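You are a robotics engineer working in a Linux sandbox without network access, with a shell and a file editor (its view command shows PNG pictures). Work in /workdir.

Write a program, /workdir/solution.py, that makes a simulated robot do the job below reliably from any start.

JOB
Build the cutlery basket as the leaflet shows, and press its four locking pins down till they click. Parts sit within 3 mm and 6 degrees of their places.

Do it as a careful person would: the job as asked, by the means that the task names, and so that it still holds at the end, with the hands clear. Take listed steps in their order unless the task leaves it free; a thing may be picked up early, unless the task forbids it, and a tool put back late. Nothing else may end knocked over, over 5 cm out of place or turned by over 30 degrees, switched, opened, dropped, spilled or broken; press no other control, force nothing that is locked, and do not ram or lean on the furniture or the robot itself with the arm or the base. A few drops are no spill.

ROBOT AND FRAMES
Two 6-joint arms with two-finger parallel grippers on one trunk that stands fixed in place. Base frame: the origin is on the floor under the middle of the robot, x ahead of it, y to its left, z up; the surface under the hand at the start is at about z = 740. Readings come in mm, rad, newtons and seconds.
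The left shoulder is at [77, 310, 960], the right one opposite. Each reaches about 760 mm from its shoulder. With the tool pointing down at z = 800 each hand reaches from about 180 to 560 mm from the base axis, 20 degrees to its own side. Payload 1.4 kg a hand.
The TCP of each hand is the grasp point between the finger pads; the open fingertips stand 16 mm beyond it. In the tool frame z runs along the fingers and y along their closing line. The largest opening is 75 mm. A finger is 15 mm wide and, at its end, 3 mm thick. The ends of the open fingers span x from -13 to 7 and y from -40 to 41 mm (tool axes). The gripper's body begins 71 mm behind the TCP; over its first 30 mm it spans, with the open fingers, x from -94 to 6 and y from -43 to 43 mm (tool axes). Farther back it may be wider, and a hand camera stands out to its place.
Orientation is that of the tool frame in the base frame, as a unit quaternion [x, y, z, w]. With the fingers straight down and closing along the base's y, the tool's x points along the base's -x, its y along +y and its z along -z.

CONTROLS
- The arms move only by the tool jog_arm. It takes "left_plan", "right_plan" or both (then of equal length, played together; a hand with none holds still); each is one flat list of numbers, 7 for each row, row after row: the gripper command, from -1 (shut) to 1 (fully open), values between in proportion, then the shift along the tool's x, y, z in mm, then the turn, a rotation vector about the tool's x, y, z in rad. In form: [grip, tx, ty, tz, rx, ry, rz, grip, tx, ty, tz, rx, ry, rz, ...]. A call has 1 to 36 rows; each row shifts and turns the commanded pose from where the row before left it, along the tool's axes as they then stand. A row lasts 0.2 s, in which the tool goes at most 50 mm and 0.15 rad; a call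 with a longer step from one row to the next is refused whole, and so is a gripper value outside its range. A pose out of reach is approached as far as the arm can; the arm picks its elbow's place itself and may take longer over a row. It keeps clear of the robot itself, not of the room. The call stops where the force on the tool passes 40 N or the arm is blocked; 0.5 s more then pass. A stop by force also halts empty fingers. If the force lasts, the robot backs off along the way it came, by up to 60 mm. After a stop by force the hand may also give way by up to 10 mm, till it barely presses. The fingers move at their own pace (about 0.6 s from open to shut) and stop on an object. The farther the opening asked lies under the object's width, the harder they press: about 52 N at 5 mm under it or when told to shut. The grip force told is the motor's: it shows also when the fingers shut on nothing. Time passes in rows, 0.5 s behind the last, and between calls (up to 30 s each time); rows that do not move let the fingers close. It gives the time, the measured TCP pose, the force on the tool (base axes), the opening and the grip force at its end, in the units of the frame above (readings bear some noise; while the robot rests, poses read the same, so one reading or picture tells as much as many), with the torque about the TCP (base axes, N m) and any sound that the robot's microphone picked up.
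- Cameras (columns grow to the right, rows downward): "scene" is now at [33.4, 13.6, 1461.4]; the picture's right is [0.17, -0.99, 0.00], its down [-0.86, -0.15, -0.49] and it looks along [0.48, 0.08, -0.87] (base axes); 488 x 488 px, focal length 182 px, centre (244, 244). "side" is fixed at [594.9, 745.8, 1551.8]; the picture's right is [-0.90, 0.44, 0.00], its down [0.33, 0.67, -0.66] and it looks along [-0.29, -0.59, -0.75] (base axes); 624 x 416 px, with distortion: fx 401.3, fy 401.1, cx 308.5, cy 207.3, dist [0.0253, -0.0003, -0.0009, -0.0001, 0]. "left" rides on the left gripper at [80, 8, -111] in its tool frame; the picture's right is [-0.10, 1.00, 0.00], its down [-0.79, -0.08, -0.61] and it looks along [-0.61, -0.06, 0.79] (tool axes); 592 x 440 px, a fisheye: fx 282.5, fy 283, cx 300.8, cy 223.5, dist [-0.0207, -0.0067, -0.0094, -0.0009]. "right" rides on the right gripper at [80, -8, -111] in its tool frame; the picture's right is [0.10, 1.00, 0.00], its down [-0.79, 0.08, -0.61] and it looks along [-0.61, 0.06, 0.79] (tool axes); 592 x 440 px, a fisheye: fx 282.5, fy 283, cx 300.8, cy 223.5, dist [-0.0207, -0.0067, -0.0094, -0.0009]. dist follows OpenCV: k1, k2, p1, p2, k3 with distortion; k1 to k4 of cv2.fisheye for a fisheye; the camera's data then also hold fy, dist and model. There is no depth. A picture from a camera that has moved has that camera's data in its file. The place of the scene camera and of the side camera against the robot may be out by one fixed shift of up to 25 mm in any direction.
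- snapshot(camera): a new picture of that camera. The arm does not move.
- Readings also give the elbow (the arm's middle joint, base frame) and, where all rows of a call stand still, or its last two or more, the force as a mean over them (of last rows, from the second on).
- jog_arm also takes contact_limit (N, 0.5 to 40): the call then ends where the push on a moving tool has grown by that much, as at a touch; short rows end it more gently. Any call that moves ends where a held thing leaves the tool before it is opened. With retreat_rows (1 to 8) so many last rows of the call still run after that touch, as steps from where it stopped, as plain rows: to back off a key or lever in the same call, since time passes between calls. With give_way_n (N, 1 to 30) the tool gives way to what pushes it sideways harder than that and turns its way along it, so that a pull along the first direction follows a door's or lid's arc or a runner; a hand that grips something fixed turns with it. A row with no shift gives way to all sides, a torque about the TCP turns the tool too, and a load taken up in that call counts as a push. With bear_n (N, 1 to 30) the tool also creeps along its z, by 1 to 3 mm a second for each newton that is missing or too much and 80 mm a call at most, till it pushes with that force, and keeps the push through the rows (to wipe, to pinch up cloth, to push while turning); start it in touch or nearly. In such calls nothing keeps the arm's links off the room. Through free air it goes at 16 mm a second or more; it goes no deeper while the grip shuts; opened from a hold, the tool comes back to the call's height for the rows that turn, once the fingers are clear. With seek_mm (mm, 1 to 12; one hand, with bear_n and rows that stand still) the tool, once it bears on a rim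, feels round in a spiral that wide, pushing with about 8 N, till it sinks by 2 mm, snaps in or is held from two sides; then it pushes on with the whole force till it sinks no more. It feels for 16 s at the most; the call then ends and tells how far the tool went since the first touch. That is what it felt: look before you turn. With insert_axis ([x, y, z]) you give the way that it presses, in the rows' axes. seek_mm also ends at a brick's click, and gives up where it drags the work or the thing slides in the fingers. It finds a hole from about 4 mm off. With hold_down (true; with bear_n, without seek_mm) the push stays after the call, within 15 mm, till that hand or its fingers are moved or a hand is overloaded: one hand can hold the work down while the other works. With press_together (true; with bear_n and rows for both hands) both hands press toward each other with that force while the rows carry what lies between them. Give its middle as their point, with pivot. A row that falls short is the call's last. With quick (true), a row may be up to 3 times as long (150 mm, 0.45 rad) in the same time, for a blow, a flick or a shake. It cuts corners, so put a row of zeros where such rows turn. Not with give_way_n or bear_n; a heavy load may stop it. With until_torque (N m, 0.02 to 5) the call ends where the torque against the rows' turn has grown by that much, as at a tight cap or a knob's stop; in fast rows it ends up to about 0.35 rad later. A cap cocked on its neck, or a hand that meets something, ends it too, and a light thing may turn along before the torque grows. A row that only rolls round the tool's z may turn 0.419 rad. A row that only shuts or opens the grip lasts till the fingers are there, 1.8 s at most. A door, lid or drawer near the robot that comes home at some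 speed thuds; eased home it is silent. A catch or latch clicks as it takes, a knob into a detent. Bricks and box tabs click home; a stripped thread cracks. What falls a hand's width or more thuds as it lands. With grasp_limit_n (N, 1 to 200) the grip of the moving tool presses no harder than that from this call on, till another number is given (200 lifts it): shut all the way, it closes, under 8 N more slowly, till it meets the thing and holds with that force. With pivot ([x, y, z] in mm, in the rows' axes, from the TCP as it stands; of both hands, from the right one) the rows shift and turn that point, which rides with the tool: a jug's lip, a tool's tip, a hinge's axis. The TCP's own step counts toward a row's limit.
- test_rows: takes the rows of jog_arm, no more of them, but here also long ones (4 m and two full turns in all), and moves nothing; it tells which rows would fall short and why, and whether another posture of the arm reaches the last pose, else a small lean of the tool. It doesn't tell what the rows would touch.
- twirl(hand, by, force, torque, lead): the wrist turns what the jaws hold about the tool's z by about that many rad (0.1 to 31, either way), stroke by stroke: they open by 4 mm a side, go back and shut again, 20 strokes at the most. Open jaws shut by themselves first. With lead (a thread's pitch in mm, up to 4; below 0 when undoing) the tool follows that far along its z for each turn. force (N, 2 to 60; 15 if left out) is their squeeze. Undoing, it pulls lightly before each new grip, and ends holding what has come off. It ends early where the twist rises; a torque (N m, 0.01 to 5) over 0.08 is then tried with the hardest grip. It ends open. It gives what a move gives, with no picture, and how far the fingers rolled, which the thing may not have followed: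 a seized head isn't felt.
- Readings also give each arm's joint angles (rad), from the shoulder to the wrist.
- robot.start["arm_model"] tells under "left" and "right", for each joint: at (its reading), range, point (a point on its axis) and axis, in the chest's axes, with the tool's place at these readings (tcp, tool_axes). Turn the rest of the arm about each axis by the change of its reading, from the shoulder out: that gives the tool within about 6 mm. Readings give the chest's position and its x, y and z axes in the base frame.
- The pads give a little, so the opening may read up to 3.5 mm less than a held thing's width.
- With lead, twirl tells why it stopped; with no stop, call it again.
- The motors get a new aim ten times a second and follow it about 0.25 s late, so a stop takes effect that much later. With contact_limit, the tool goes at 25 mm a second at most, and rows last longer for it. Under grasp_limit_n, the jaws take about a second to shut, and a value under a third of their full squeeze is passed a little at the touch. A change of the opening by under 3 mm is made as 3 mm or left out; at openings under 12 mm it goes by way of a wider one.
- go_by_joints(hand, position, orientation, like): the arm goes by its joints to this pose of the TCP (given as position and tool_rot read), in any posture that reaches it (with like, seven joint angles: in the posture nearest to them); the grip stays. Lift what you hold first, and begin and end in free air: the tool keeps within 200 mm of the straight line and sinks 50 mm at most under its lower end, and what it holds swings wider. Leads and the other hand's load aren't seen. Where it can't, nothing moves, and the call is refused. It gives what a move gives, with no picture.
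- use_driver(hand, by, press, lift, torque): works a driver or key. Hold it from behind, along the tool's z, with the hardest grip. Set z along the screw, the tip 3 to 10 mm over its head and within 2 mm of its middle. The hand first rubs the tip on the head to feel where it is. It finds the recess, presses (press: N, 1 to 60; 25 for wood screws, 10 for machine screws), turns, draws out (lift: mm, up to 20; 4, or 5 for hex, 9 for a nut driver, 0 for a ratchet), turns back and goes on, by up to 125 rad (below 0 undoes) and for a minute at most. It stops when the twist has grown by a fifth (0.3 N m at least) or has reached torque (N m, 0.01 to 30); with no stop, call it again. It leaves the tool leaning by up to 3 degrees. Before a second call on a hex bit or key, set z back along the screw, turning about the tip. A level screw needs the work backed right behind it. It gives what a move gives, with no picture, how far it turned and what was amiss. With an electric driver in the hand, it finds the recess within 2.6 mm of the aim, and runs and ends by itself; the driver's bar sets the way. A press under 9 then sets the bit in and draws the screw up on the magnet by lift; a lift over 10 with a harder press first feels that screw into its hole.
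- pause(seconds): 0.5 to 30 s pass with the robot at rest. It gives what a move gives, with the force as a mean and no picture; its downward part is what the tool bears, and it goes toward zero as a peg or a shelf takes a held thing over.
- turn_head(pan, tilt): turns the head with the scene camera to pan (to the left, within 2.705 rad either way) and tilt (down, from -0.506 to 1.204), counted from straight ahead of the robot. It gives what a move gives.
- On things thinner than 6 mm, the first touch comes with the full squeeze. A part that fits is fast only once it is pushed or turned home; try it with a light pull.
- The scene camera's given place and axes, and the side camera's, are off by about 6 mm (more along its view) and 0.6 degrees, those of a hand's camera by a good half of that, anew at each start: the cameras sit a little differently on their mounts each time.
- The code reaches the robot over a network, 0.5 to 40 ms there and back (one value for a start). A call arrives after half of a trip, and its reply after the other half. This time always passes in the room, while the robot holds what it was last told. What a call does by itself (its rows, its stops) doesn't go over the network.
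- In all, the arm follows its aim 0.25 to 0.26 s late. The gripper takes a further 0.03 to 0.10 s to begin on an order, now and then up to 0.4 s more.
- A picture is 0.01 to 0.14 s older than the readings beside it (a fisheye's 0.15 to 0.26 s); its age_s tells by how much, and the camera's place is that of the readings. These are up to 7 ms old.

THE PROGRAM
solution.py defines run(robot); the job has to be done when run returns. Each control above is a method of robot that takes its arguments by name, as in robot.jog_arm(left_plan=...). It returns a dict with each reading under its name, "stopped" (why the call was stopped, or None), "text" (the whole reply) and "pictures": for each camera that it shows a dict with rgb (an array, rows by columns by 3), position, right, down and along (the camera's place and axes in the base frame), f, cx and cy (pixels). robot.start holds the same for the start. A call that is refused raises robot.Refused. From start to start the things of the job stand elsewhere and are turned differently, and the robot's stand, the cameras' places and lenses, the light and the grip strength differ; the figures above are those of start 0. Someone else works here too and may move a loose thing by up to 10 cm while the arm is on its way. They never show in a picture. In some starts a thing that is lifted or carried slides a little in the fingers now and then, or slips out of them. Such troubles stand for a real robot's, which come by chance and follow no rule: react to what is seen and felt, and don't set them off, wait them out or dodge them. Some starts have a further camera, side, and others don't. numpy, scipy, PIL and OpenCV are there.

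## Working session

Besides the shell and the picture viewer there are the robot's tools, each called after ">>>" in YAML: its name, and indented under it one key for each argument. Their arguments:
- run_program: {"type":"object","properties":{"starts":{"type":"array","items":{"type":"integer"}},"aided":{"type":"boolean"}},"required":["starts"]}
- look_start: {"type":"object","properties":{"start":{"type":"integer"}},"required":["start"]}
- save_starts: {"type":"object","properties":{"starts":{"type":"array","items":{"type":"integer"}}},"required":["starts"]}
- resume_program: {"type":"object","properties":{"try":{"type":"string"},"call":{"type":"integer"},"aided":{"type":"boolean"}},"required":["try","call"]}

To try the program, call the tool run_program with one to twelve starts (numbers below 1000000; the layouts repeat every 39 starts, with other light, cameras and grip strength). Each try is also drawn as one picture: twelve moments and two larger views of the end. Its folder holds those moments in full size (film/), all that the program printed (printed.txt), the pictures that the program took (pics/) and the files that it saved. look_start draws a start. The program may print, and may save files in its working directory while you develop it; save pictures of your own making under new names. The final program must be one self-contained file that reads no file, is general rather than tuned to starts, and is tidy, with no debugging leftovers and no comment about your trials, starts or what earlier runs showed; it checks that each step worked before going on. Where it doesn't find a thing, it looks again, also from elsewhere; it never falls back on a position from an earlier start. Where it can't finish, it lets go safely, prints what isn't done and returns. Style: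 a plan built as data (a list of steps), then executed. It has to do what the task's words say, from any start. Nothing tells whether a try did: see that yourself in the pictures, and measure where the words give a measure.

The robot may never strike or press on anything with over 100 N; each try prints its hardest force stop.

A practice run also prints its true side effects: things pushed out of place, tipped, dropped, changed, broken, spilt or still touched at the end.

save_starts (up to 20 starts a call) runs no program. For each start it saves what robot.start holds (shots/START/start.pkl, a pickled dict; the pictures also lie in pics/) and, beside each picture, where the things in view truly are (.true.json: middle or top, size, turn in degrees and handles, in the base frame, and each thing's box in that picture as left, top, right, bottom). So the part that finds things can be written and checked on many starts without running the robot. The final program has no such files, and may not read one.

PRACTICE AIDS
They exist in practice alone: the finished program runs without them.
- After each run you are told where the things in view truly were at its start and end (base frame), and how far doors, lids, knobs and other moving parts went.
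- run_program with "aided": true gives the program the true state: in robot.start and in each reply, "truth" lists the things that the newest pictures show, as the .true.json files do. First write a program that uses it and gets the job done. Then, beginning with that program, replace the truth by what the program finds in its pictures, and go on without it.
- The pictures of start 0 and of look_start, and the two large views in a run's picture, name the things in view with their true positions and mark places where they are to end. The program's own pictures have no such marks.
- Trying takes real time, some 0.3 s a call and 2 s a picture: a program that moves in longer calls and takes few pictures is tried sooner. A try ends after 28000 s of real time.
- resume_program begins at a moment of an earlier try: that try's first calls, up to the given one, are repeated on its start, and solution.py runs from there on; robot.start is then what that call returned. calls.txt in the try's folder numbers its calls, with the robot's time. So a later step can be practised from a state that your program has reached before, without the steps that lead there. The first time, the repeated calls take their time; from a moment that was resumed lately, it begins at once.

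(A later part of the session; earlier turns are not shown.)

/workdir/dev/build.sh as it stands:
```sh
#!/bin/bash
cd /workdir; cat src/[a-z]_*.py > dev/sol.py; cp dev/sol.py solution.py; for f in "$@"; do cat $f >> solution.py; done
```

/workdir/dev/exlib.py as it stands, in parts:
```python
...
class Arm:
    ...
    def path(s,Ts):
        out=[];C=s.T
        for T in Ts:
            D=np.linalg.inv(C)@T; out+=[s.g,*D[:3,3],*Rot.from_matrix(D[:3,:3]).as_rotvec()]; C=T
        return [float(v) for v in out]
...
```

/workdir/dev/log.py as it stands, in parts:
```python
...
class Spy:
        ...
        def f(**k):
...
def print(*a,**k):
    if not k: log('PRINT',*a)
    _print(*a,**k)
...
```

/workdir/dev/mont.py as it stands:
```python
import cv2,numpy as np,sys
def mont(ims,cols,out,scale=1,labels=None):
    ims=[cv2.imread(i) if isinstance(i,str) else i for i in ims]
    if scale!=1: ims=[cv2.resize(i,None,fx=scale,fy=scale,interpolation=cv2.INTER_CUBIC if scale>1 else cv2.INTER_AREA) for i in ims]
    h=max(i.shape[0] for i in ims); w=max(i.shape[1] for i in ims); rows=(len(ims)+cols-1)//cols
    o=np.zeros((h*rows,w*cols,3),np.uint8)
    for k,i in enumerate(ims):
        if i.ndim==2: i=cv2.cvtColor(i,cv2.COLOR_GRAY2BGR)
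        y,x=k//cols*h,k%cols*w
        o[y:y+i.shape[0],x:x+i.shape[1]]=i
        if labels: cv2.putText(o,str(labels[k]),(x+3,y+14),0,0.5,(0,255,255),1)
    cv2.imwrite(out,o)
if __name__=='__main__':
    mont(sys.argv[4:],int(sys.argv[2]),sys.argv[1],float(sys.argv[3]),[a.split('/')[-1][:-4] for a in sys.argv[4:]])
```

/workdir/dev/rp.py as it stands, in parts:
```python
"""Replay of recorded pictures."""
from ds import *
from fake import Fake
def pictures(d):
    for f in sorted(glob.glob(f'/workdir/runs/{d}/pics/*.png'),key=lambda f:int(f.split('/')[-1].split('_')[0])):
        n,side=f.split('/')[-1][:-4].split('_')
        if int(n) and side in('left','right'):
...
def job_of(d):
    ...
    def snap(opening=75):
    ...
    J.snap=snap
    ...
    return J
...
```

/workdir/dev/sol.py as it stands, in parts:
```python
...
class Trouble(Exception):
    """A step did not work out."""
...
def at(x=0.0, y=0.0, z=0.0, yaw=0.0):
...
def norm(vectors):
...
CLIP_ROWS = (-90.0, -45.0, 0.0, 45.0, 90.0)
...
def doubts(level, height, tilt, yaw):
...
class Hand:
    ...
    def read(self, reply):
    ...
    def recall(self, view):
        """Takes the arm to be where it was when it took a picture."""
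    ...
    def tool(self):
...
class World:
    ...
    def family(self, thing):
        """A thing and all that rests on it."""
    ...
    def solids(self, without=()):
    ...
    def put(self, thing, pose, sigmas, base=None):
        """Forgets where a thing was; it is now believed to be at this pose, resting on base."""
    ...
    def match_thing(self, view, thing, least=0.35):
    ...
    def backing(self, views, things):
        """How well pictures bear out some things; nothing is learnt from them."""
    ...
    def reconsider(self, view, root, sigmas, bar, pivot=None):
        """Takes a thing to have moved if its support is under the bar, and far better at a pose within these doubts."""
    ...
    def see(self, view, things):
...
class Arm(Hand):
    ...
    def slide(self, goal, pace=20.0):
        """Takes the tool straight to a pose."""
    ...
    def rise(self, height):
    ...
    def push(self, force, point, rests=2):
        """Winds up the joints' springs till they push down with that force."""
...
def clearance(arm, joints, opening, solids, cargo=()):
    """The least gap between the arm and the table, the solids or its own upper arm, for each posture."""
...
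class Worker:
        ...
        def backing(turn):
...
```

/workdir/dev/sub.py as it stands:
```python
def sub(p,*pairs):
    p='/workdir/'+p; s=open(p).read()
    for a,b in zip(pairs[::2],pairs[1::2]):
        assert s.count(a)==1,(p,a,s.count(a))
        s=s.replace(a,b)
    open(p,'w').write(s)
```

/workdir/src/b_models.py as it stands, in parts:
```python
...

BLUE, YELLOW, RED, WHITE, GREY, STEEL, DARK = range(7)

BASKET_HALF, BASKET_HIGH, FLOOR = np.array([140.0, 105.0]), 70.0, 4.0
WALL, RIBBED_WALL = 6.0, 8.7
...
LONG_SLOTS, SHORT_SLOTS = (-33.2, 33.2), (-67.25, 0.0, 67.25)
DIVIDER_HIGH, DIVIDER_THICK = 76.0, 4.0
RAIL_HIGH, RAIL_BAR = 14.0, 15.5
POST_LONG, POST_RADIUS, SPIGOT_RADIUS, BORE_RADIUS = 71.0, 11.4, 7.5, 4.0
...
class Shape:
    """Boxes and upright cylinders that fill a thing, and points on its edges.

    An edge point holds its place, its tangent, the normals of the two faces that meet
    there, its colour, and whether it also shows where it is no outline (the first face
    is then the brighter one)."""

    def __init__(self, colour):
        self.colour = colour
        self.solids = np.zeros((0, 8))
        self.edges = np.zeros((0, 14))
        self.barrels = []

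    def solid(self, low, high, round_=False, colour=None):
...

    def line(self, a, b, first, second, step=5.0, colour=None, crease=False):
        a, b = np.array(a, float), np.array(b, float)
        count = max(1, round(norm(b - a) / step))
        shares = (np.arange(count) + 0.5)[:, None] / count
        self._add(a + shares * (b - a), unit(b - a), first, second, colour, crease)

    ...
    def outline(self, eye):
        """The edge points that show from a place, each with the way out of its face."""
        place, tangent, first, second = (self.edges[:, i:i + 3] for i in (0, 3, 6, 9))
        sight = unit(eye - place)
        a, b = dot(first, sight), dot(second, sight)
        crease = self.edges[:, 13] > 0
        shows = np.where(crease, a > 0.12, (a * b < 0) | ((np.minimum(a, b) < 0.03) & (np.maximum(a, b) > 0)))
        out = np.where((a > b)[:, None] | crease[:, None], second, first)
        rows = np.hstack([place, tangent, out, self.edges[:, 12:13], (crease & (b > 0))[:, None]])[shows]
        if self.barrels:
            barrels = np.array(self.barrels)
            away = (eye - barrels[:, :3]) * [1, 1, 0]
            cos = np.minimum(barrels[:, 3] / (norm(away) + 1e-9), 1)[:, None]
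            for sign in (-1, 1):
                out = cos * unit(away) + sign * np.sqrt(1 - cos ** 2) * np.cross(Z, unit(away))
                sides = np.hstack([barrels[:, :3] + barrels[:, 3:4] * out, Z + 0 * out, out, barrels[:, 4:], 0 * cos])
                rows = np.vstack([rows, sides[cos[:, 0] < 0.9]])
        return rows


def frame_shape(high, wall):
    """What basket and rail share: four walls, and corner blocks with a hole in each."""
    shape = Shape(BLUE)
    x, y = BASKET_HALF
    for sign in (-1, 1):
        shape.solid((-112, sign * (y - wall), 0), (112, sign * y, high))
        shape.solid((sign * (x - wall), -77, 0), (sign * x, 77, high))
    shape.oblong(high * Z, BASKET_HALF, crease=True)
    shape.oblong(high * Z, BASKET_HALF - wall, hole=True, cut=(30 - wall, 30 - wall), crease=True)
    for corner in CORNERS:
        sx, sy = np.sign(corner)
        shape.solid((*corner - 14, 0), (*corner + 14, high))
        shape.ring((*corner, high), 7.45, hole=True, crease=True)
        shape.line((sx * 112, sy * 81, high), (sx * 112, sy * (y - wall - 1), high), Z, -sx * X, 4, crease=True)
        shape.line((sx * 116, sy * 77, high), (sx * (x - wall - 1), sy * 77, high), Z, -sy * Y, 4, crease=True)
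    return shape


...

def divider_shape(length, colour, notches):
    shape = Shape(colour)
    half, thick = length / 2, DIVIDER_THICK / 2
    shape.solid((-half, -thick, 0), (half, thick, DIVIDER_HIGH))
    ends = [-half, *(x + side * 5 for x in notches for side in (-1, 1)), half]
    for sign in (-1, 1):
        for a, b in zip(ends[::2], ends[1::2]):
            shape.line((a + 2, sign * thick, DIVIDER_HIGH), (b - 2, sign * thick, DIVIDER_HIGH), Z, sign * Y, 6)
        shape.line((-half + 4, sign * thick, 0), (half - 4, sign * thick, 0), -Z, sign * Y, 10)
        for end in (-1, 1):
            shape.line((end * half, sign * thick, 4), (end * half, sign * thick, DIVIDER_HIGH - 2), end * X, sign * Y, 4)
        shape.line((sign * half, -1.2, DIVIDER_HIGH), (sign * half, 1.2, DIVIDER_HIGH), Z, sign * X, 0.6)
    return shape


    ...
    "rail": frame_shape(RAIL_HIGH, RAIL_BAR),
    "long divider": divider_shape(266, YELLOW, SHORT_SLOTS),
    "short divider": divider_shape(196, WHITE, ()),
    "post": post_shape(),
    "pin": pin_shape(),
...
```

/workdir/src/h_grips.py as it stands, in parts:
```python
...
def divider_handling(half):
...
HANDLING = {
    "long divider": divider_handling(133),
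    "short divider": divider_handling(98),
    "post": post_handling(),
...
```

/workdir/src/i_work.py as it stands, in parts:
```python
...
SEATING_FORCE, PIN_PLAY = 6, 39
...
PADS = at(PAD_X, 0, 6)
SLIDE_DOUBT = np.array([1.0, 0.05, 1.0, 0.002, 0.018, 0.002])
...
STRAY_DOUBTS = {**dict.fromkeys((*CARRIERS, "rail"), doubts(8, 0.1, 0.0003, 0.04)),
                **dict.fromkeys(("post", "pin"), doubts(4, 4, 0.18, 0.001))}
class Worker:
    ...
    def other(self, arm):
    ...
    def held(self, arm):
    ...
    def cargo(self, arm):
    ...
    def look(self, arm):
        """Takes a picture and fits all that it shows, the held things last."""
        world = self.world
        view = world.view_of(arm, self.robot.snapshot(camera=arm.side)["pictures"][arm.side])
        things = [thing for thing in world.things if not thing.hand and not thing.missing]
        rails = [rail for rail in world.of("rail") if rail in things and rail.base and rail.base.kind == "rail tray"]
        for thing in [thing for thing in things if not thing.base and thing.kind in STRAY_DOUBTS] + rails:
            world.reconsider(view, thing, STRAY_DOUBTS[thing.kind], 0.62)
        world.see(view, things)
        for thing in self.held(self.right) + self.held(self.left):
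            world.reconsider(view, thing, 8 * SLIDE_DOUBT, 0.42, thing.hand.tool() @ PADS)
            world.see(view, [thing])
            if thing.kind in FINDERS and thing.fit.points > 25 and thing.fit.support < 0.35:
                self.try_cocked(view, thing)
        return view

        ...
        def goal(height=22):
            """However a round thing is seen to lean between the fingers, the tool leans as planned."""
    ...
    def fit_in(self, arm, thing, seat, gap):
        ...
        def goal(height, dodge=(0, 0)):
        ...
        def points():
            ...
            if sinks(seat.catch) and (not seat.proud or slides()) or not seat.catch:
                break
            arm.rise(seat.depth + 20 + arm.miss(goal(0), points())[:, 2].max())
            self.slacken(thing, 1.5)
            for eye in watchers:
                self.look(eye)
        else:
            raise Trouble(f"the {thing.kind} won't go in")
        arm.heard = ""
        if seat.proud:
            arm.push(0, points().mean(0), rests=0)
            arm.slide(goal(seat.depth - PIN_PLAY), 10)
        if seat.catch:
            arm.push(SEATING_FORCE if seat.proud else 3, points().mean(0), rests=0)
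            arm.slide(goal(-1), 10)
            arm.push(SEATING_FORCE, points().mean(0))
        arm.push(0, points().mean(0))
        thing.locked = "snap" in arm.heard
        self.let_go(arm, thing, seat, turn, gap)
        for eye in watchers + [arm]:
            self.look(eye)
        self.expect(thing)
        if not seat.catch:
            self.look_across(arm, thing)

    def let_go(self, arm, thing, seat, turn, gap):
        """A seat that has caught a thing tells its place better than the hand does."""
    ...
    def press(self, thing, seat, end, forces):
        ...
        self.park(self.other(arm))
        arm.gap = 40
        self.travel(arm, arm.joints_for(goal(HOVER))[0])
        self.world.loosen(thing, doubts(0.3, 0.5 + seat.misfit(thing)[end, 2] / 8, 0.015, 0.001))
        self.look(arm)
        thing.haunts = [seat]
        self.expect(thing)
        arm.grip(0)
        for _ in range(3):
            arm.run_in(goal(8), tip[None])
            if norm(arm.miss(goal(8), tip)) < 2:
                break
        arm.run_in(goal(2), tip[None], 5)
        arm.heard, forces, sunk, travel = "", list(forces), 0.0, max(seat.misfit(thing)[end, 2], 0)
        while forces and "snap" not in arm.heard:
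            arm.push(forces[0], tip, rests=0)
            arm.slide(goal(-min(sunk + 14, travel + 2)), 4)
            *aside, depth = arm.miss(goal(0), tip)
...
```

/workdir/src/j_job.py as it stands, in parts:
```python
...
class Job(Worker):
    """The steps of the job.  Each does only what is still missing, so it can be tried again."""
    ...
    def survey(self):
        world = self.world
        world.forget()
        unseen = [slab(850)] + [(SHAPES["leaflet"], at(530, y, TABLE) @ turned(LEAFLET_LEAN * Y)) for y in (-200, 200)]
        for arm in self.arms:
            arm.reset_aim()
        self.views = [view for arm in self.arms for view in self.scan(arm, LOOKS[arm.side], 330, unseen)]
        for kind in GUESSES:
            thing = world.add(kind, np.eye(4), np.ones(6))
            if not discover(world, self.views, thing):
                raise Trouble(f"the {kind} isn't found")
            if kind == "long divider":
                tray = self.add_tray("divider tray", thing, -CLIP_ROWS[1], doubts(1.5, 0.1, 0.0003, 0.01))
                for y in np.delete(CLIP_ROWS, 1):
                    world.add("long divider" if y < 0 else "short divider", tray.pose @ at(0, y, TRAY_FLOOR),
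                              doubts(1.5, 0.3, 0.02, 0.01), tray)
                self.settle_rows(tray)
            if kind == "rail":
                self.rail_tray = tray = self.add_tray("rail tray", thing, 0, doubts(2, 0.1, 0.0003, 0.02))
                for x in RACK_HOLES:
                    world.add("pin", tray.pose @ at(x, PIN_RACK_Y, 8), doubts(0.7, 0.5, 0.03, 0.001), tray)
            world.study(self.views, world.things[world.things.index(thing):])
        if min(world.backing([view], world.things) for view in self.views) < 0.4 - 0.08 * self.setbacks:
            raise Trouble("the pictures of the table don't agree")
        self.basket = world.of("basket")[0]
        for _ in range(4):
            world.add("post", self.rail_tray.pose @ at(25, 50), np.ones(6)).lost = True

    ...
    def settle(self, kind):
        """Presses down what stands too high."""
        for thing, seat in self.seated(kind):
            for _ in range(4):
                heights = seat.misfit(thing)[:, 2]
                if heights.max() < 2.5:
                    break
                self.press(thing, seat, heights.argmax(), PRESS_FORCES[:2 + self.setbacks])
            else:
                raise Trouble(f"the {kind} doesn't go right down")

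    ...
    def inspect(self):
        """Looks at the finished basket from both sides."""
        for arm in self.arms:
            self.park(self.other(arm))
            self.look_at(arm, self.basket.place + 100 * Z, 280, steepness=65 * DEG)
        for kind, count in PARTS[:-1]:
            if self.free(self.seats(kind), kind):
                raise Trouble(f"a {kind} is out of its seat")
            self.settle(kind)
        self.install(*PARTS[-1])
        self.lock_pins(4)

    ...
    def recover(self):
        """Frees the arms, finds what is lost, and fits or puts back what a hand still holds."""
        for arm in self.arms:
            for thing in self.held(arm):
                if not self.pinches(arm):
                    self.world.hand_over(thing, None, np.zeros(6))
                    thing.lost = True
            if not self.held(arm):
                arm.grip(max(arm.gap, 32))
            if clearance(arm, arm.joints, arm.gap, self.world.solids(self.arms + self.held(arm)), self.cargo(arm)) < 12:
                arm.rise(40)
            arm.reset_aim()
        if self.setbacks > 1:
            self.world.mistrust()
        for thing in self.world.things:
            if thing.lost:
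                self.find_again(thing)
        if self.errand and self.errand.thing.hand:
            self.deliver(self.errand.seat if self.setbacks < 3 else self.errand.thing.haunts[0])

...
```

View /tmp/m.png

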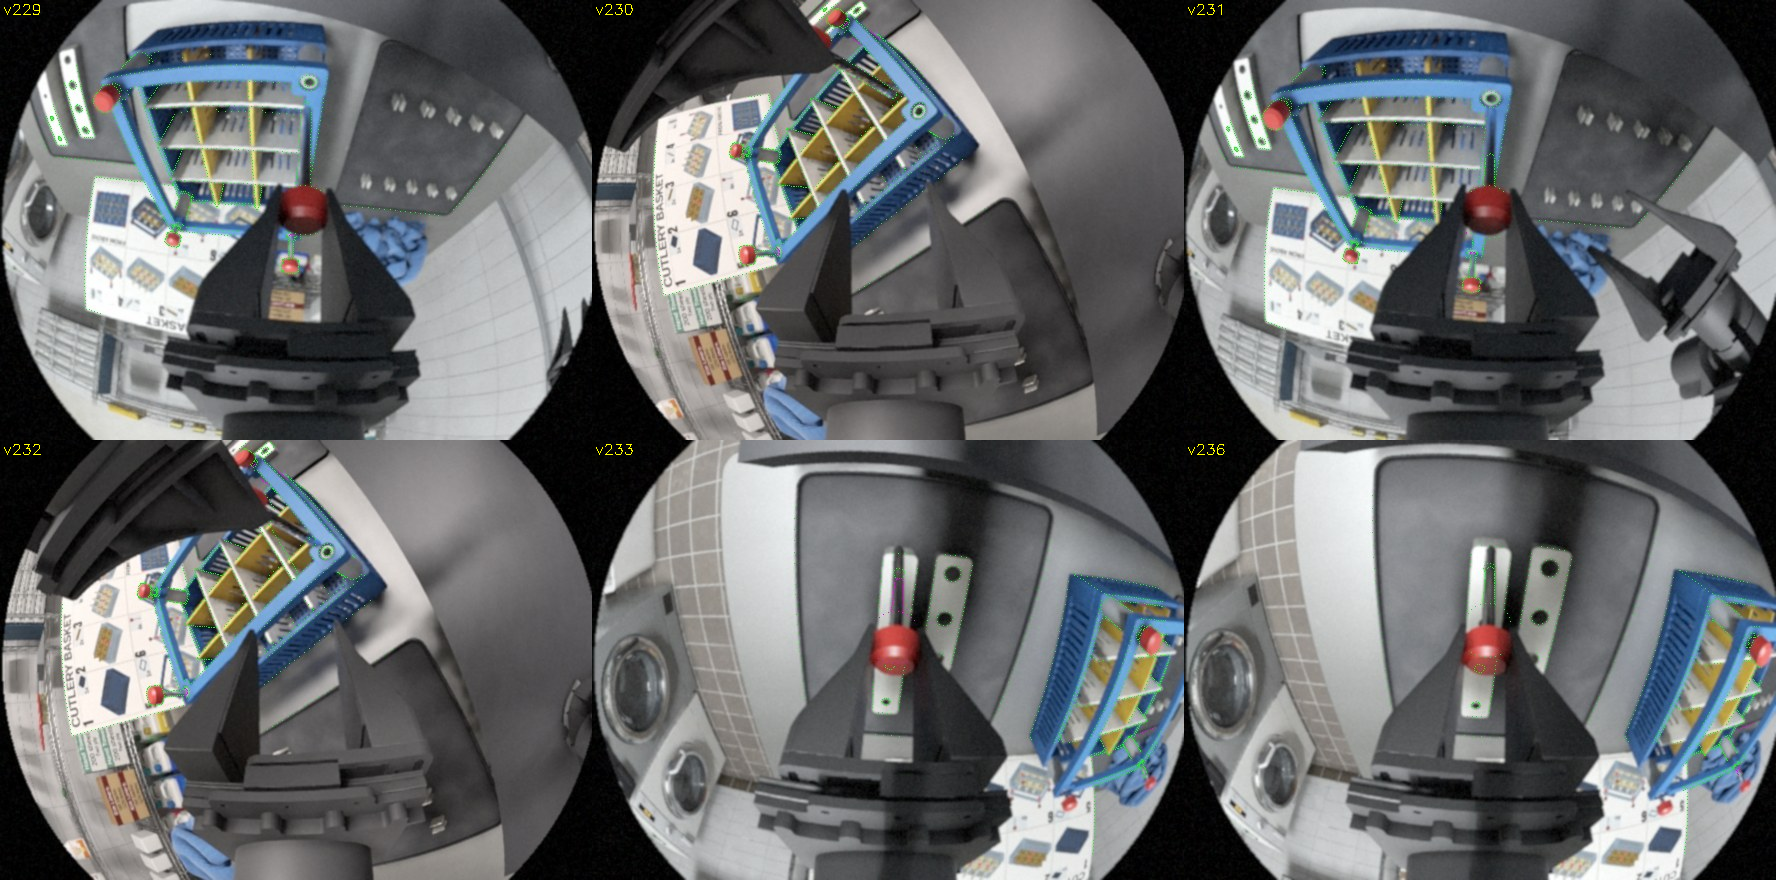

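```bash
cd /workdir; cp -r src old/src_b5; cd dev; python3 - <<'E'
from sub import sub
sub('src/i_work.py',
'''        for thing in self.held(self.right) + self.held(self.left):
            world.reconsider(view, thing, 8 * SLIDE_DOUBT, 0.42, thing.hand.tool() @ PADS)
''','''        world.see(view, self.held(self.other(arm)))
        for thing in self.held(arm):
            world.reconsider(view, thing, 8 * SLIDE_DOUBT, 0.42, arm.tool() @ PADS)
''',
'''        arm.heard = ""
        if seat.proud:
            arm.push(0, points().mean(0), rests=0)
            arm.slide(goal(seat.depth - PIN_PLAY), 10)
        if seat.catch:
            arm.push(SEATING_FORCE if seat.proud else 3, points().mean(0), rests=0)
            arm.slide(goal(-1), 10)
            arm.push(SEATING_FORCE, points().mean(0))
        arm.push(0, points().mean(0))
        thing.locked = "snap" in arm.heard
        self.let_go(arm, thing, seat, turn, gap)
''','''        arm.heard = ""
        try:
            if seat.proud:
                arm.push(0, points().mean(0), rests=0)
                arm.slide(goal(seat.depth - PIN_PLAY), 10)
            if seat.catch:
                arm.push(SEATING_FORCE if seat.proud else 3, points().mean(0), rests=0)
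                arm.slide(goal(-1), 10)
                arm.push(SEATING_FORCE, points().mean(0))
            arm.push(0, points().mean(0))
        finally:
            thing.locked = "snap" in arm.heard
            self.let_go(arm, thing, seat, turn, gap)
''')
sub('src/j_job.py',
"if heights.max() < 2.5:","if heights.max() < 2.5 + self.setbacks:",
'''            for _ in range(4):
                heights''','''            for _ in range(3):
                heights''',
'''                raise Trouble(f"a {kind} is out of its seat")
            self.settle(kind)
''','''                raise Trouble(f"a {kind} is out of its seat")
''',
'''            if clearance(arm, arm.joints, arm.gap, self.world.solids(self.arms + self.held(arm)), self.cargo(arm)) < 12:
                arm.rise(40)
''','''            for least in (12, 6, 6):
                if clearance(arm, arm.joints, arm.gap, self.world.solids(self.arms + self.held(arm)), self.cargo(arm)) < least:
                    arm.rise(40)
''')
E
cd ../runs; grep -B4 -A8 "PRINT Setback: the .* divider isn't" 022_start58/log.txt | cut -c1-220; grep -A12 "PRINT Setback" 022_start43/log.txt | cut -c1-200
```

```text
[268|135]   v47 r ba:241/0.56 lo:54/0.90(2.2) rel [-0.6  0.3  0.9][-0.6  1.3 -0.9] sd [0.4 0.5 1.1]  t-e [ 0.3 -0.9  1. ] tilt 0
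[268|136]   v48 l ba:208/0.80(1.6) lo:26/0.00! lo:78/0.73 rel [-0.8  0.3  0.9][-0.8  0.6 -0.2] sd [0.4 0.3 0.8]  t-e [ 0.6 -0.5  0.7] tilt 0
[268|136] TAKE long divider left cost 1.5 at [329.  404.8 744.4] tool z [0.01, 0.0, -1.0] phi 0 grip [-3.  0. 70.] 24 q [-0.3  0.4  2.1  0.7  1.6 -0.3]
[278|139]   v49 l ba:197/0.53(2.7) lo:82/0.00! diT:29/0.71(2.2) lo:62/0.85(3.4) sh:51/0.87(3.0) sh:95/0.05! 
[278|139] PRINT Setback: the long divider isn't where it was
[279|140]   grip 42 41.8
[281|142]   grip 32 32.2
[281|143] SEEK long divider [328.9 404.9 744.4]
[285|145]   v50 l lo:82/0.00! 
[289|147]   v51 l lo:82/0.00! 
[289|147]   sweep long divider 0 False [328.9 404.9 744.4] 0.0
[289|147]   sweep long divider 104 True [330.9 312.7 744.5] 0.84
[289|147] FOUND long divider [330.9 312.3 744.4]
--
[396|209]   v74 r ba:258/0.77 sh:56/0.70 sh:34/0.00! rel [0.2 0.  0.5][ 0.2 -0.1  0.8] sd [0.5 0.4 0.7]  t-e [-0.5 -1.1  0.3] tilt 0
[396|210]   v75 l ba:313/0.81(3.2) sh:71/0.90(1.3) rel [ 0.4 -0.5  1.2][ 0.4 -0.2  1.4] sd [0.3 0.3 0.5]  t-e [ 0.3 -0.8 -0.4] tilt 0
[396|210] TAKE short divider left cost 2.2 at [329.6 491.7 745.1] tool z [0.27, 0.01, -0.96] phi -15 grip [-16.5   0.   69. ] 24 q [-0.7  0.3  2.2  0.4  1.4 -0.6]
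[407|213]   v76 l ba:176/0.51(2.9) sh:91/0.76(1.8) sh:77/0.09! 
[407|213] PRINT Setback: the short divider isn't where it was
[408|214]   grip 42 41.8
[410|216]   grip 32 32.2
[410|217] SEEK short divider [329.5 491.8 745. ]
[415|219]   v77 l sh:77/0.09! 
[418|221]   v78 l sh:77/0.09! 
[418|221]   sweep short divider 0 False [329.5 491.8 745.1] 0.2
[418|221]   sweep short divider 104 True [329.2 446.1 746.3] 0.82
[418|221] FOUND short divider [329.2 446.8 746.4]
[320|121] PRINT Setback: the left arm was stopped in row 8 (left hand): the held thing left the tool; the commanded pose is now the measured one
[321|122]   grip 42 41.7
[323|124]   grip 32 32.0
[324|125] SEEK post [558.2 -83.1 829.1]
[335|128]   v47 r po:75/0.54 
[338|130]   v48 r po:75/0.54 
[341|132]   v49 r le:54/0.82(2.3) po:75/0.54 
[344|134]   v50 r le:60/0.82(2.3) po:75/0.54 
[344|134]   sweep post 0 False [558.2 -83.1 829.1] 0.21
[344|134]   sweep post 0 False [558.2 -83.1 829.1] 0.21
[349|136]   v51 r pi:34/0.80(1.6) po:75/0.54 
[353|138]   v52 r po:75/0.54 
[355|140]   v53 r le:35/0.86(3.2) po:75/0.54 
```

```bash
cd /workdir/runs; grep "TRUEMOVE" 022*/log.txt | cut -c1-150; head -14 022_start58/log.txt | cut -c1-200; grep " v[0-9]* l" 022_start58/log.txt | head -14 | cut -c1-160
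```

```text
022_start43/log.txt:[273|107]   TRUEMOVE cutlery basket [386.  82. 775.] [350.  62. 788.]
022_start43/log.txt:[279|111]   TRUEMOVE cutlery basket [350.  62. 788.] [362.  54. 775.]
022_start54/log.txt:[184|52]   TRUEMOVE cutlery basket [493.  15. 775.] [415.  23. 792.]
022_start54/log.txt:[189|56]   TRUEMOVE cutlery basket [415.  23. 792.] [409.  19. 775.]
022_start59/log.txt:[160|66]   TRUEMOVE cutlery basket [404. -81. 775.] [334. -50. 787.]
022_start59/log.txt:[165|70]   TRUEMOVE cutlery basket [334. -50. 787.] [335. -37. 775.]
022_start60/log.txt:[260|130]   TRUEMOVE cutlery basket [ 467. -112.  775.] [386. -64. 788.]
022_start60/log.txt:[265|134]   TRUEMOVE cutlery basket [386. -64. 788.] [392. -51. 775.]
022_start61/log.txt:[277|120]   TRUEMOVE cutlery basket [438. -66. 775.] [353. -14. 793.]
022_start61/log.txt:[283|124]   TRUEMOVE cutlery basket [353. -14. 793.] [347.  -8. 775.]
022_start62/log.txt:[261|116]   TRUEMOVE cutlery basket [510. -54. 775.] [461. -15. 785.]
022_start62/log.txt:[268|120]   TRUEMOVE cutlery basket [461. -15. 785.] [470. -22. 775.]
022_start73/log.txt:[282|81]   TRUEMOVE rail tray [ 493. -379.  762.] [ 495. -382.  762.]
022_start73/log.txt:[474|184]   TRUEMOVE cutlery basket [491. -58. 775.] [384. -49. 790.]
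022_start73/log.txt:[481|188]   TRUEMOVE cutlery basket [384. -49. 790.] [396. -41. 775.]
022_start76/log.txt:[470|161]   TRUEMOVE cutlery basket [498. -62. 775.] [397. -19. 787.]
022_start76/log.txt:[475|165]   TRUEMOVE cutlery basket [397. -19. 787.] [409. -30. 775.]
022_start9/log.txt:[363|151]   TRUEMOVE cutlery basket [601. -28. 775.] [441. -26. 787.]
022_start9/log.txt:[368|155]   TRUEMOVE cutlery basket [441. -26. 787.] [454. -14. 775.]
022_start9/log.txt:[1067|554]   TRUEMOVE cutlery basket [454. -14. 775.] [450. -17. 775.]
022_start9/log.txt:[1150|601]   TRUEMOVE cutlery basket [450. -17. 775.] [462. -66. 775.]
022_start9/log.txt:[1150|601]   TRUEMOVE rail tray [ 535. -340.  762.] [ 531. -363.  762.]
022_start9/log.txt:[1270|670]   TRUEMOVE cutlery basket [462. -66. 775.] [463. -63. 775.]
[11|5]   v1 r  
[14|7]   v2 r  
[17|9]   v3 r  
[20|11]   v4 r  
[27|14]   v5 l  
[30|16]   v6 l  
[33|18]   v7 l  
[33|18]   discover basket True [387.3  84.8 740. ]
[33|18]   discover rail True [ 317.7 -264.6  743.9]
[33|18]   discover long divider True [328.6 357.3 744. ]
[33|18]   discover leaflet True [564.  -61.2 749.6]
[52|21]   v8 r pi:39/0.86(1.6) 
[57|23]   v9 r  
[57|23]   rack 0.74 [-0.4 -0.1  2.4]
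[27|14]   v5 l  
[30|16]   v6 l  
[33|18]   v7 l  
[230|113]   v40 l ba:248/0.63(1.5) ra:69/0.74(1.8) lo:51/0.04! diT:31/0.74(2.5) lo:34/0.98 sh:39/0.02! 
[233|115]   v41 l ba:220/0.55(1.1) lo:39/0.06! lo:63/0.92 sh:40/0.02! 
[244|120]   v42 l ba:288/0.75(2.2) lo:45/0.00! lo*:25/0.77 rel [-2.4  1.3 98.4][-2.4  0.4 96.7] sd [2.7 0.8 5. ] in [-15.9  -0.1  68.6] t-e [ 1.1 -0.4 -3.6] til
[247|122]   v43 l ba:276/0.76(1.1) lo:39/0.00! lo*:24/0.62 rel [-1.7 -0.3 78.9][-1.7  0.2 77.6] sd [2.7 0.7 4.8] in [-15.6  -0.   68.9] t-e [ 1.4  0.2 -3.3] til
[257|127]   v45 l ba:258/0.80 lo:30/0.00! lo*:26/0.74 rel [-1.2  0.4 50.4][-1.2  0.6 49.1] sd [1.1 0.4 1.5] in [-15.6   0.1  70.9] t-e [ 1.  -0.2 -0.8] tilt 0
[268|136]   v48 l ba:208/0.80(1.6) lo:26/0.00! lo:78/0.73 rel [-0.8  0.3  0.9][-0.8  0.6 -0.2] sd [0.4 0.3 0.8]  t-e [ 0.6 -0.5  0.7] tilt 0
[278|139]   v49 l ba:197/0.53(2.7) lo:82/0.00! diT:29/0.71(2.2) lo:62/0.85(3.4) sh:51/0.87(3.0) sh:95/0.05! 
[285|145]   v50 l lo:82/0.00! 
[289|147]   v51 l lo:82/0.00! 
[293|149]   v52 l ba:225/0.63(2.4) lo:101/0.79 sh:32/0.02! 
[296|151]   v53 l ba:213/0.57(1.7) lo:36/0.95 sh:28/0.15! 
```

```bash
cd /workdir/dev; cat ds.py fake.py rp.py | head -90; cat t22.py
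```

```text
import sys,glob,pickle,time,json
sys.path.insert(0,'/workdir/dev')
import sol
from sol import *
from mont import mont
np.set_printoptions(precision=2,suppress=True,linewidth=200)
def truth_of(s):
    tr={}
    out=[]
    for f in sorted(glob.glob(f'/workdir/shots/{s}/pics/*.true.json')):
        for t in json.load(open(f))['things']:
            k=(t['name'],tuple(t['centre']))
            if k not in tr: tr[k]=t
    return list(tr.values())
def tpose(t):
    n=t['name']; c=np.array(t['centre']); y=np.radians(t['yaw'])
    if n=='cutlery basket': return 'basket',at(c[0],c[1],740,y)
    if n=='top rail': return 'rail',at(c[0],c[1],744,y)
    if 'divider' in n and 'tray' not in n: return n,at(c[0],c[1],744,y)
    if 'tray' in n: return n,at(c[0],c[1],740,y+np.pi/2)
    if n=='locking pin': return 'pin',at(c[0],c[1],c[2]-49)
    if n=='corner post': return 'post',at(*c)
    return None,None
def draw(view,w,things=None,scale=1,gamma=.7):
    im=cv2.resize((255*(np.clip(view.rgb[...,::-1],0,255)/255)**gamma).astype('u1'),None,fx=scale,fy=scale,interpolation=cv2.INTER_CUBIC)
    for t in things or w.things:
        px=view.outline(t.shape,t.pose,w.solids([t]),view.free)[0]
        col=(0,255,0) if t.fit and t.fit.used else (255,0,255)
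        for p in px: 
            x,y=int((p[0]+.5)*scale),int((p[1]+.5)*scale); im[y:y+1+(scale>1),x:x+1+(scale>1)]=col
    return im
STARTS=[1,2,4,5,6,9,10,12,18,24,28,34]
def load(s):
    L,tr=pickle.load(open(f'/workdir/runs/006_start{s}/log.pkl','rb'))
    st=dict(L[0][3]); st['pictures']={}
    w=World()
    hands={}
    for side in ('right','left'):
        l=[l for l in L if l[1]==side][0]; st=dict(l[3]); st['pictures']=l[2]['pictures']
        hands[side]=Hand(side,w,st)
    return L[1:],w,hands
def views(s):
    L,_=pickle.load(open(f'/workdir/runs/006_start{s}/log.pkl','rb')); V,T=pickle.load(open('/workdir/dev/views.pkl','rb'))[s]; out=[]
    for l,(p,f) in zip(L[1:],V):
        v=View(l[2]['pictures'][l[1]]); v.pose=p; v.free=np.unpackbits(f).reshape(440,592).astype('f4'); v.side=l[1]; v.raw=l[2]['pictures'][l[1]]['rgb']; out.append(v)
    return out,T
S2=[7,9,14,16,19,20,23,26,30,32,36,37]
def load2(s):
    L,st=pickle.load(open(f'/workdir/runs/012_start{s}/log.pkl','rb')); w=World()
    return L,w,{k:Hand(k,w,st) for k in ('right','left')}
def views2(s):
    L,_=pickle.load(open(f'/workdir/runs/012_start{s}/log.pkl','rb')); V,T=pickle.load(open('/workdir/dev/views2.pkl','rb'))[s]; out=[]
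    for l,(p,f) in zip(L,V):
        v=View(l[2]); v.pose=p; v.free=np.unpackbits(f).reshape(440,592).astype('f4'); v.side=l[0]; v.raw=l[2]['rgb']; out.append(v)
    tr=truth_of(s); rail=[tpose(t)[1] for t in tr if t['name']=='top rail'][0]; C=[p for k,p in T if k=='rail'][0]@inverse(rail)
    posts=[(apply(C,t['centre']),t['tilt']) for t in tr if t['name']=='corner post']
    return out,T,posts
"""An ideal stand-in for the robot, for planning tests."""
import sys,pickle; sys.path.insert(0,'/workdir/dev')
from sol import *
class Fake:
    def __init__(s,start):
        s.Refused=KeyError; s.start=pickle.load(open(f'/workdir/shots/{start}/start.pkl','rb')); s.t=0; s.open={'left':75,'right':75}
        s.T={k:forward(k,np.delete(s.start[k+'_joint angles'],2)) for k in s.open}
        from ds import truth_of
        s.start['truth']=truth_of(start)
    def reply(s):
        r={'stopped':None,'text':'','t':round(s.t,1)}
        for k,T in s.T.items(): r.update({k+'_position':T[:3,3].copy(),k+'_joint angles':np.insert(solve_joints(k,T)[0],2,0),k+'_opening':s.open[k]})
        return r
    def go_by_joints(s,**k): return s.reply()
    def snapshot(s,camera): return {'pictures':s.start['pictures']}
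    def jog_arm(s,**k):
        for side in s.T:
            if side+'_plan' in k:
                for r in np.reshape(k[side+'_plan'],(-1,7)):
                    assert norm(r[1:4])<=50 and norm(r[4:])<=.15
                    s.T[side]=nudged(s.T[side],r[1:]); s.open[side]=37.5*(r[0]+1); s.t+=.2
        s.t+=.5; return s.reply()
def true_job(s):
    from ds import truth_of,tpose
    J=Job(Fake(s)); w=J.world
    for t in truth_of(s):
        k,P=tpose(t)
        if k and k not in ('rail tray','pin','divider tray'): w.add(k,P,np.ones(6))
    J.basket,J.rail=w.of('basket')[0],w.of('rail')[0]
    J.rail_tray=w.add('rail tray',J.rail.pose@at(0,0,-4),np.ones(6))
    w.add('divider tray',sorted(w.of('short divider'),key=lambda t:t.place[1])[0].pose@at(0,0,-4),np.ones(6))
    for x in RACK_HOLES: w.add('pin',J.rail_tray.pose@at(x,PIN_RACK_Y,8),np.ones(6))
    w.add('leaflet',at(J.rail.place[0]+215,J.basket.place[1]-60,747)@turned(Y*LEAFLET_LEAN),np.ones(6))
from rp import *
import os
verbose='-v' in sys.argv
if verbose:
    m=World.match_thing
    def mt(w,v,t,least=.35):
        f=m(w,v,t,least)
        if least<1 and f.points>11 and (f.leap>1.5 or not f.used): print('   ',v.hand.side[0],v.pose[:3,3].round(),t.kind,f.points,round(f.support,2),f.used,f.step[:3].round(1),(f.step[3:]/DEG).round(1))
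        return f
    World.match_thing=mt
for d in [a for a in sys.argv[1:] if a!='-v']:
    d=os.path.basename(d); J=job_of(d); t=time.time()
    try: J.survey()
    except Trouble as e: print(d,e); continue
    E=errors(J); print(d,*(f'{k[:2]}{(E[k]-E["basket"]).round().astype(int)}' for k in E if k!='basket'),E['basket'].round(),[round(float(J.world.backing([v],J.world.things[:-4])),2) for v in J.views],f'{time.time()-t:.0f}s',flush=True)
```

```bash
cd /workdir/dev; ./build.sh >/dev/null; cat rp.py | head -30; cat > t32.py <<'E'
from rp import *
import os
def settle_rows(self, tray):
    options, scores = [tray.pose @ at(0, y) for y in CLIP_ROWS[1:4]], []
    for pose in options:
        self.world.put(tray, pose, doubts(3, 0.1, 0.0003, 0.015))
        scores.append(self.world.backing(self.views, self.world.family(tray)))
        if '-v' in sys.argv:
          for v in self.views:
            v.hand.recall(v); print(v.hand.side[0],[(t.kind[:2],f.points,round(float(f.support),2)) for t in self.world.family(tray) for f in [self.world.match_thing(v,t,least=1)] if f.points])
    print(d,np.round(scores,2),flush=True); raise Trouble('x')
Job.settle_rows=settle_rows
for d in [a for a in sys.argv[1:] if a!='-v']:
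    d=os.path.basename(d); J=job_of(d)
    try: J.survey()
    except Trouble as e: pass
E
python3 t32.py 022_start58 -v | grep -v "\[\]"
```

```text
"""Replay of recorded pictures."""
from ds import *
from fake import Fake
def pictures(d):
    for f in sorted(glob.glob(f'/workdir/runs/{d}/pics/*.png'),key=lambda f:int(f.split('/')[-1].split('_')[0])):
        n,side=f.split('/')[-1][:-4].split('_')
        if int(n) and side in('left','right'):
            p=json.load(open(f[:-3]+'json')); p['rgb']=cv2.imread(f)[...,::-1]; yield side,p
def job_of(d):
    s=int(d.split('start')[1]); J=Job(Fake(s if s<42 else s%39)); J.pics=pictures(d); J.s=s%39
    def snap(opening=75):
        side,p=next(J.pics); arm=J.left if side=='left' else J.right
        arm.opening=opening; return J.world.view_of(arm,p)
    J.snap=snap
    J.scan=lambda arm,targets,*a,**k:[snap() for _ in targets]
    for a in J.arms: a.reset_aim=lambda:0
    return J
def errors(J):
    T=[tpose(t) for t in truth_of(J.s)]; out={}
    for t in J.world.things:
        c=[P for k,P in T if k==t.kind and 'tray' not in k]
        if c and not t.lost: out.setdefault(t.kind,[]).append(min(((t.place-P[:3,3]) for P in c),key=norm))
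    return {k:np.mean(v,0) for k,v in out.items()}
r [('di', 6, 0.66), ('lo', 10, 0.0)]
l [('lo', 88, 0.97), ('di', 45, 0.33), ('lo', 124, 0.0), ('sh', 91, 0.6), ('sh', 91, 0.95), ('sh', 84, 0.94)]
l [('lo', 106, 0.96), ('di', 78, 0.38), ('lo', 106, 0.0), ('sh', 91, 0.62), ('sh', 90, 0.95), ('sh', 76, 0.94)]
l [('lo', 77, 0.93), ('di', 24, 0.54), ('lo', 87, 0.0), ('sh', 16, 0.54)]
l [('lo', 106, 0.94), ('di', 45, 0.96), ('lo', 88, 0.97), ('sh', 91, 0.95), ('sh', 84, 0.94), ('sh', 60, 0.98)]
l [('lo', 106, 0.96), ('di', 67, 0.9), ('lo', 106, 0.96), ('sh', 90, 0.95), ('sh', 76, 0.94), ('sh', 63, 0.87)]
l [('lo', 18, 0.96), ('di', 16, 0.75), ('lo', 77, 0.93)]
l [('lo', 106, 0.0), ('di', 22, 0.59), ('lo', 106, 0.95), ('sh', 84, 0.94), ('sh', 60, 0.98), ('sh', 51, 0.05)]
l [('lo', 103, 0.0), ('di', 40, 0.69), ('lo', 106, 0.96), ('sh', 76, 0.94), ('sh', 63, 0.87), ('sh', 35, 0.0)]
l [('di', 11, 0.75), ('lo', 27, 0.62)]
022_start58 [0.58 0.93 0.59]
```

```bash
cd /workdir/runs; grep "RECON" 022*/log.txt | cut -c1-150; grep -B2 -A2 "RECON divider" 022_start58/log.txt | cut -c1-200
```

```text
022_start43/log.txt:[442|170]   RECON post [ 9.3 -3.  -8.7]
022_start43/log.txt:[451|176]   RECON post [-11.   -1.5  11.3]
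022_start44/log.txt:[186|75]   RECON post [ 3.2  7.7 -8. ]
022_start44/log.txt:[259|102]   RECON post [-0.5  3.8  3.6]
022_start44/log.txt:[1182|620]   RECON pin [ -6.6  -0.9 -10.5]
022_start53/log.txt:[145|56]   RECON post [0.2 1.9 2.8]
022_start53/log.txt:[150|58]   RECON post [-5.1  3.  -1.4]
022_start53/log.txt:[160|62]   RECON post [2.3 1.5 0.1]
022_start53/log.txt:[224|92]   RECON divider tray [-7.5 25.   0.1]
022_start53/log.txt:[324|146]   RECON divider tray [ -3.7 -19.9   0.1]
022_start53/log.txt:[650|333]   RECON rail [ 0.2  3.  -0. ]
022_start54/log.txt:[1108|613]   RECON pin [ 7.3  7.1 -0. ]
022_start54/log.txt:[1111|615]   RECON pin [15.9 23.  -3.9]
022_start54/log.txt:[1111|616]   RECON pin [-18.8 -19.2   7.4]
022_start58/log.txt:[202|98]   RECON divider tray [-3.9 23.7 -0. ]
022_start58/log.txt:[230|113]   RECON divider tray [ 2.2 26.1  0. ]
022_start58/log.txt:[380|198]   RECON divider tray [  0.5 -39.8  -0.3]
022_start60/log.txt:[874|488]   RECON pin [2.9 3.2 0.1]
022_start61/log.txt:[207|86]   RECON divider tray [ 3.5 14.6 -0. ]
022_start61/log.txt:[741|380]   RECON rail [-0.3  0.3 -4.9]
022_start73/log.txt:[628|270]   RECON basket [-11.4   4.1  -0. ]
022_start73/log.txt:[628|270]   RECON rail tray [-5.6  6.4 -0.1]
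022_start73/log.txt:[628|270]   RECON divider tray [-10.   -4.7   0. ]
022_start73/log.txt:[1287|688]   RECON pin [-6.  -8.4  5.2]
022_start76/log.txt:[344|99]   RECON post [-1.1 -1.4 -1.8]
022_start76/log.txt:[506|174]   RECON post [ 4.8  2.4 -0.7]
022_start9/log.txt:[183|57]   RECON post [4.5 0.5 2. ]
022_start9/log.txt:[212|74]   RECON post [-2.   2.7 -3.5]
022_start9/log.txt:[411|171]   RECON post [-7.5 -1.2  5.1]
022_start9/log.txt:[754|368]   RECON post [ 0.7 -3.7 -0.5]
022_start9/log.txt:[1110|573]   RECON pin [-2.7 -3.3  4.9]
[199|96]   v35 r ba:166/0.62(2.0) po*:37/0.77 rel [-1.6  1.  23.2] sd [0.3 0.3 0.7] in [-1.2 -0.1 10.2] t-e [ 0.7  0.7 -4.2] tilt 1
[202|97]   run 0 [0.7 1.  0.7] 
[202|98]   RECON divider tray [-3.9 23.7 -0. ]
[202|98]   v36 r ba:166/0.67 lo:26/0.74(3.9) po*:37/0.78 rel [-1.  -1.2 20. ] sd [0.2 0.3 0.6] in [-1.  -0.2 10.1] t-e [ 1.   0.7 -4. ] tilt 1
[204|99]   run 0 [0.  0.5 0.5] 
--
[217|110]   v39 r ba:163/0.68(1.3) lo:31/0.72(1.7) sh:21/0.25! po:72/0.90(1.7) rel [0.3 0.2 2.6] sd [0.3 0.3 0.7]  t-e [ 0.   0.6 -2.6] tilt 0
[217|110] TAKE long divider left cost 1.6 at [326.5 330.2 746.9] tool z [0.0, -0.0, -1.0] phi 0 grip [-15.   0.  70.] 24 q [-0.1  0.3  2.2  0.7  1.6 -0.1]
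[230|113]   RECON divider tray [ 2.2 26.1  0. ]
[230|113]   v40 l ba:248/0.63(1.5) ra:69/0.74(1.8) lo:51/0.04! diT:31/0.74(2.5) lo:34/0.98 sh:39/0.02! 
[233|114]   run 0 [0.3 1.6 0.4] 
--
[375|195]   run 0 [-0.5  0.4 -0.4] [-0.7  0.4 -0.1]
[375|196]   v70 l ba:352/0.80 sh*:37/0.80 rel [-0.   1.7 73.3][-0.   1.6 72.7] sd [0.3 0.8 2. ] in [ 1.8  0.1 70.2] t-e [ 0.5 -0.3 -0.1] tilt 1
[380|198]   RECON divider tray [  0.5 -39.8  -0.3]
[380|198]   v71 r ba:175/0.75(3.2) sh*:79/0.70(1.2) sh:33/0.00! rel [ 1.3  0.5 71.6][ 1.3  0.6 73.2] sd [0.5 0.4 0.6] in [ 0.8  0.2 70.3] t-e [ 0.5  0.7 -0.5] tilt 0
[384|199]   run 10 [ 0.9 -0.4 -1. ] [ 0.9 -0.4  0.3]
```

```bash
cd /workdir/dev; python3 -c "
import cv2;print(cv2.__version__,hasattr(cv2,'createLineSegmentDetector'))"; for s in 41 42 46 47 49 50 55 56 57; do ls ../runs/021_start$s/*.pkl | tr '\n' ' '; done; python3 - <<'E'
from sub import sub
sub('src/b_models.py',
'''    there, its colour, and whether it also shows where it is no outline (the first face
    is then the brighter one)."""''',
'''    there, its colour, and for a crease, which also shows where it is no outline, how
    squarely the first face, the brighter one, has to be seen."""''',
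'''        shows = np.where(crease, a > 0.12,''','''        shows = np.where(crease, a > self.edges[:, 13],''',
'''def divider_shape(length, colour, notches):
    shape = Shape(colour)
    half, thick = length / 2, DIVIDER_THICK / 2
    shape.solid((-half, -thick, 0), (half, thick, DIVIDER_HIGH))
    ends = [-half, *(x + side * 5 for x in notches for side in (-1, 1)), half]
    for sign in (-1, 1):
''','''def divider_shape(half, colour, notches, mouth, vents):
    """The notches reach from the middle to their mouths' height; the vents come in threes."""
    shape, thick = Shape(colour), DIVIDER_THICK / 2
    shape.solid((-half, -thick, 0), (half, thick, DIVIDER_HIGH))
    ends = [-half, *(x + side * 5 for x in notches for side in (-1, 1) if mouth), half]
    slits = [(x, NOTCH / 2, DIVIDER_HIGH / 2, abs(mouth - 8)) for x in notches] + [(x + step, 2, 13, 47) for x in vents for step in (-12, 0, 12)]
    for sign in (-1, 1):
        for (x, wide, a, b), side in itertools.product(slits, (-1, 1)):
            shape.line((x + side * wide, sign * thick, a), (x + side * wide, sign * thick, b), sign * Y, -side * X, 3.5 * (4.5 - wide) ** 1.5, crease=0.8)
''',
'''    "long divider": divider_shape(266, YELLOW, SHORT_SLOTS),
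    "short divider": divider_shape(196, WHITE, ()),
''','''    "long divider": divider_shape(LONG_HALF, YELLOW, SHORT_SLOTS, DIVIDER_HIGH, (-100, -33.5, 33.5, 100)),
    "short divider": divider_shape(SHORT_HALF, WHITE, LONG_SLOTS, 0, (-65.3, 0, 65.3)),
''',
"DIVIDER_HIGH, DIVIDER_THICK = 76.0, 4.0\n","LONG_HALF, SHORT_HALF, DIVIDER_HIGH, DIVIDER_THICK, NOTCH = 133.0, 98.0, 76.0, 4.0, 5.0\n",
"3.5 * (4.5 - wide) ** 1.5, crease=0.8","12, crease=SQUARELY",
"BLUE, YELLOW, RED, WHITE, GREY, STEEL, DARK = range(7)\n","BLUE, YELLOW, RED, WHITE, GREY, STEEL, DARK = range(7)\nASLANT, SQUARELY = 0.12, 0.8\n")
s=open('/workdir/src/b_models.py').read().replace('crease=True','crease=ASLANT').replace('crease=False','crease=0.0'); open('/workdir/src/b_models.py','w').write(s)
sub('src/c_view.py' if 0 else 'src/i_work.py',
'''        for thing in [thing for thing in things if not thing.base and thing.kind in STRAY_DOUBTS] + rails:
            world.reconsider(view, thing, STRAY_DOUBTS[thing.kind], 0.62)
''','''        for thing in [thing for thing in things if not thing.base and thing.kind in STRAY_DOUBTS] + rails:
            if norm(thing.place - view.pose[:3, 3]) < 380:
                world.reconsider(view, thing, STRAY_DOUBTS[thing.kind], 0.62)
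''')
sub('src/h_grips.py','divider_handling(133)','divider_handling(LONG_HALF)','divider_handling(98)','divider_handling(SHORT_HALF)')
E
grep -n "crease" ../src/[c-j]*.py; grep -n "FINDERS" ../src/*.py
```

```text
4.12.0 True
../runs/021_start41/job99.pkl ../runs/021_start42/job78.pkl ../runs/021_start46/job169.pkl ../runs/021_start47/job27.pkl ../runs/021_start49/job71.pkl ../runs/021_start50/job163.pkl ../runs/021_start50/job24.pkl ../runs/021_start55/job42.pkl ../runs/021_start56/job166.pkl ../runs/021_start56/job29.pkl ../runs/021_start56/job57.pkl ../runs/021_start57/job42.pkl ../src/e_find.py:297:FINDERS = {"post": find_posts, "pin": find_pins}
../src/i_work.py:59:            if thing.kind in FINDERS and thing.fit.points > 25 and thing.fit.support < 0.35:
../src/j_job.py:110:            found = FINDERS[kind](views, low, high, self.known())[:len(lost) + 1]
../src/j_job.py:163:            if kind in FINDERS and not stages:
../src/j_job.py:284:        reaches = (0,) if thing.kind in FINDERS else (0, SHIFT_REACH)
../src/j_job.py:287:        elif thing.kind in FINDERS:
```

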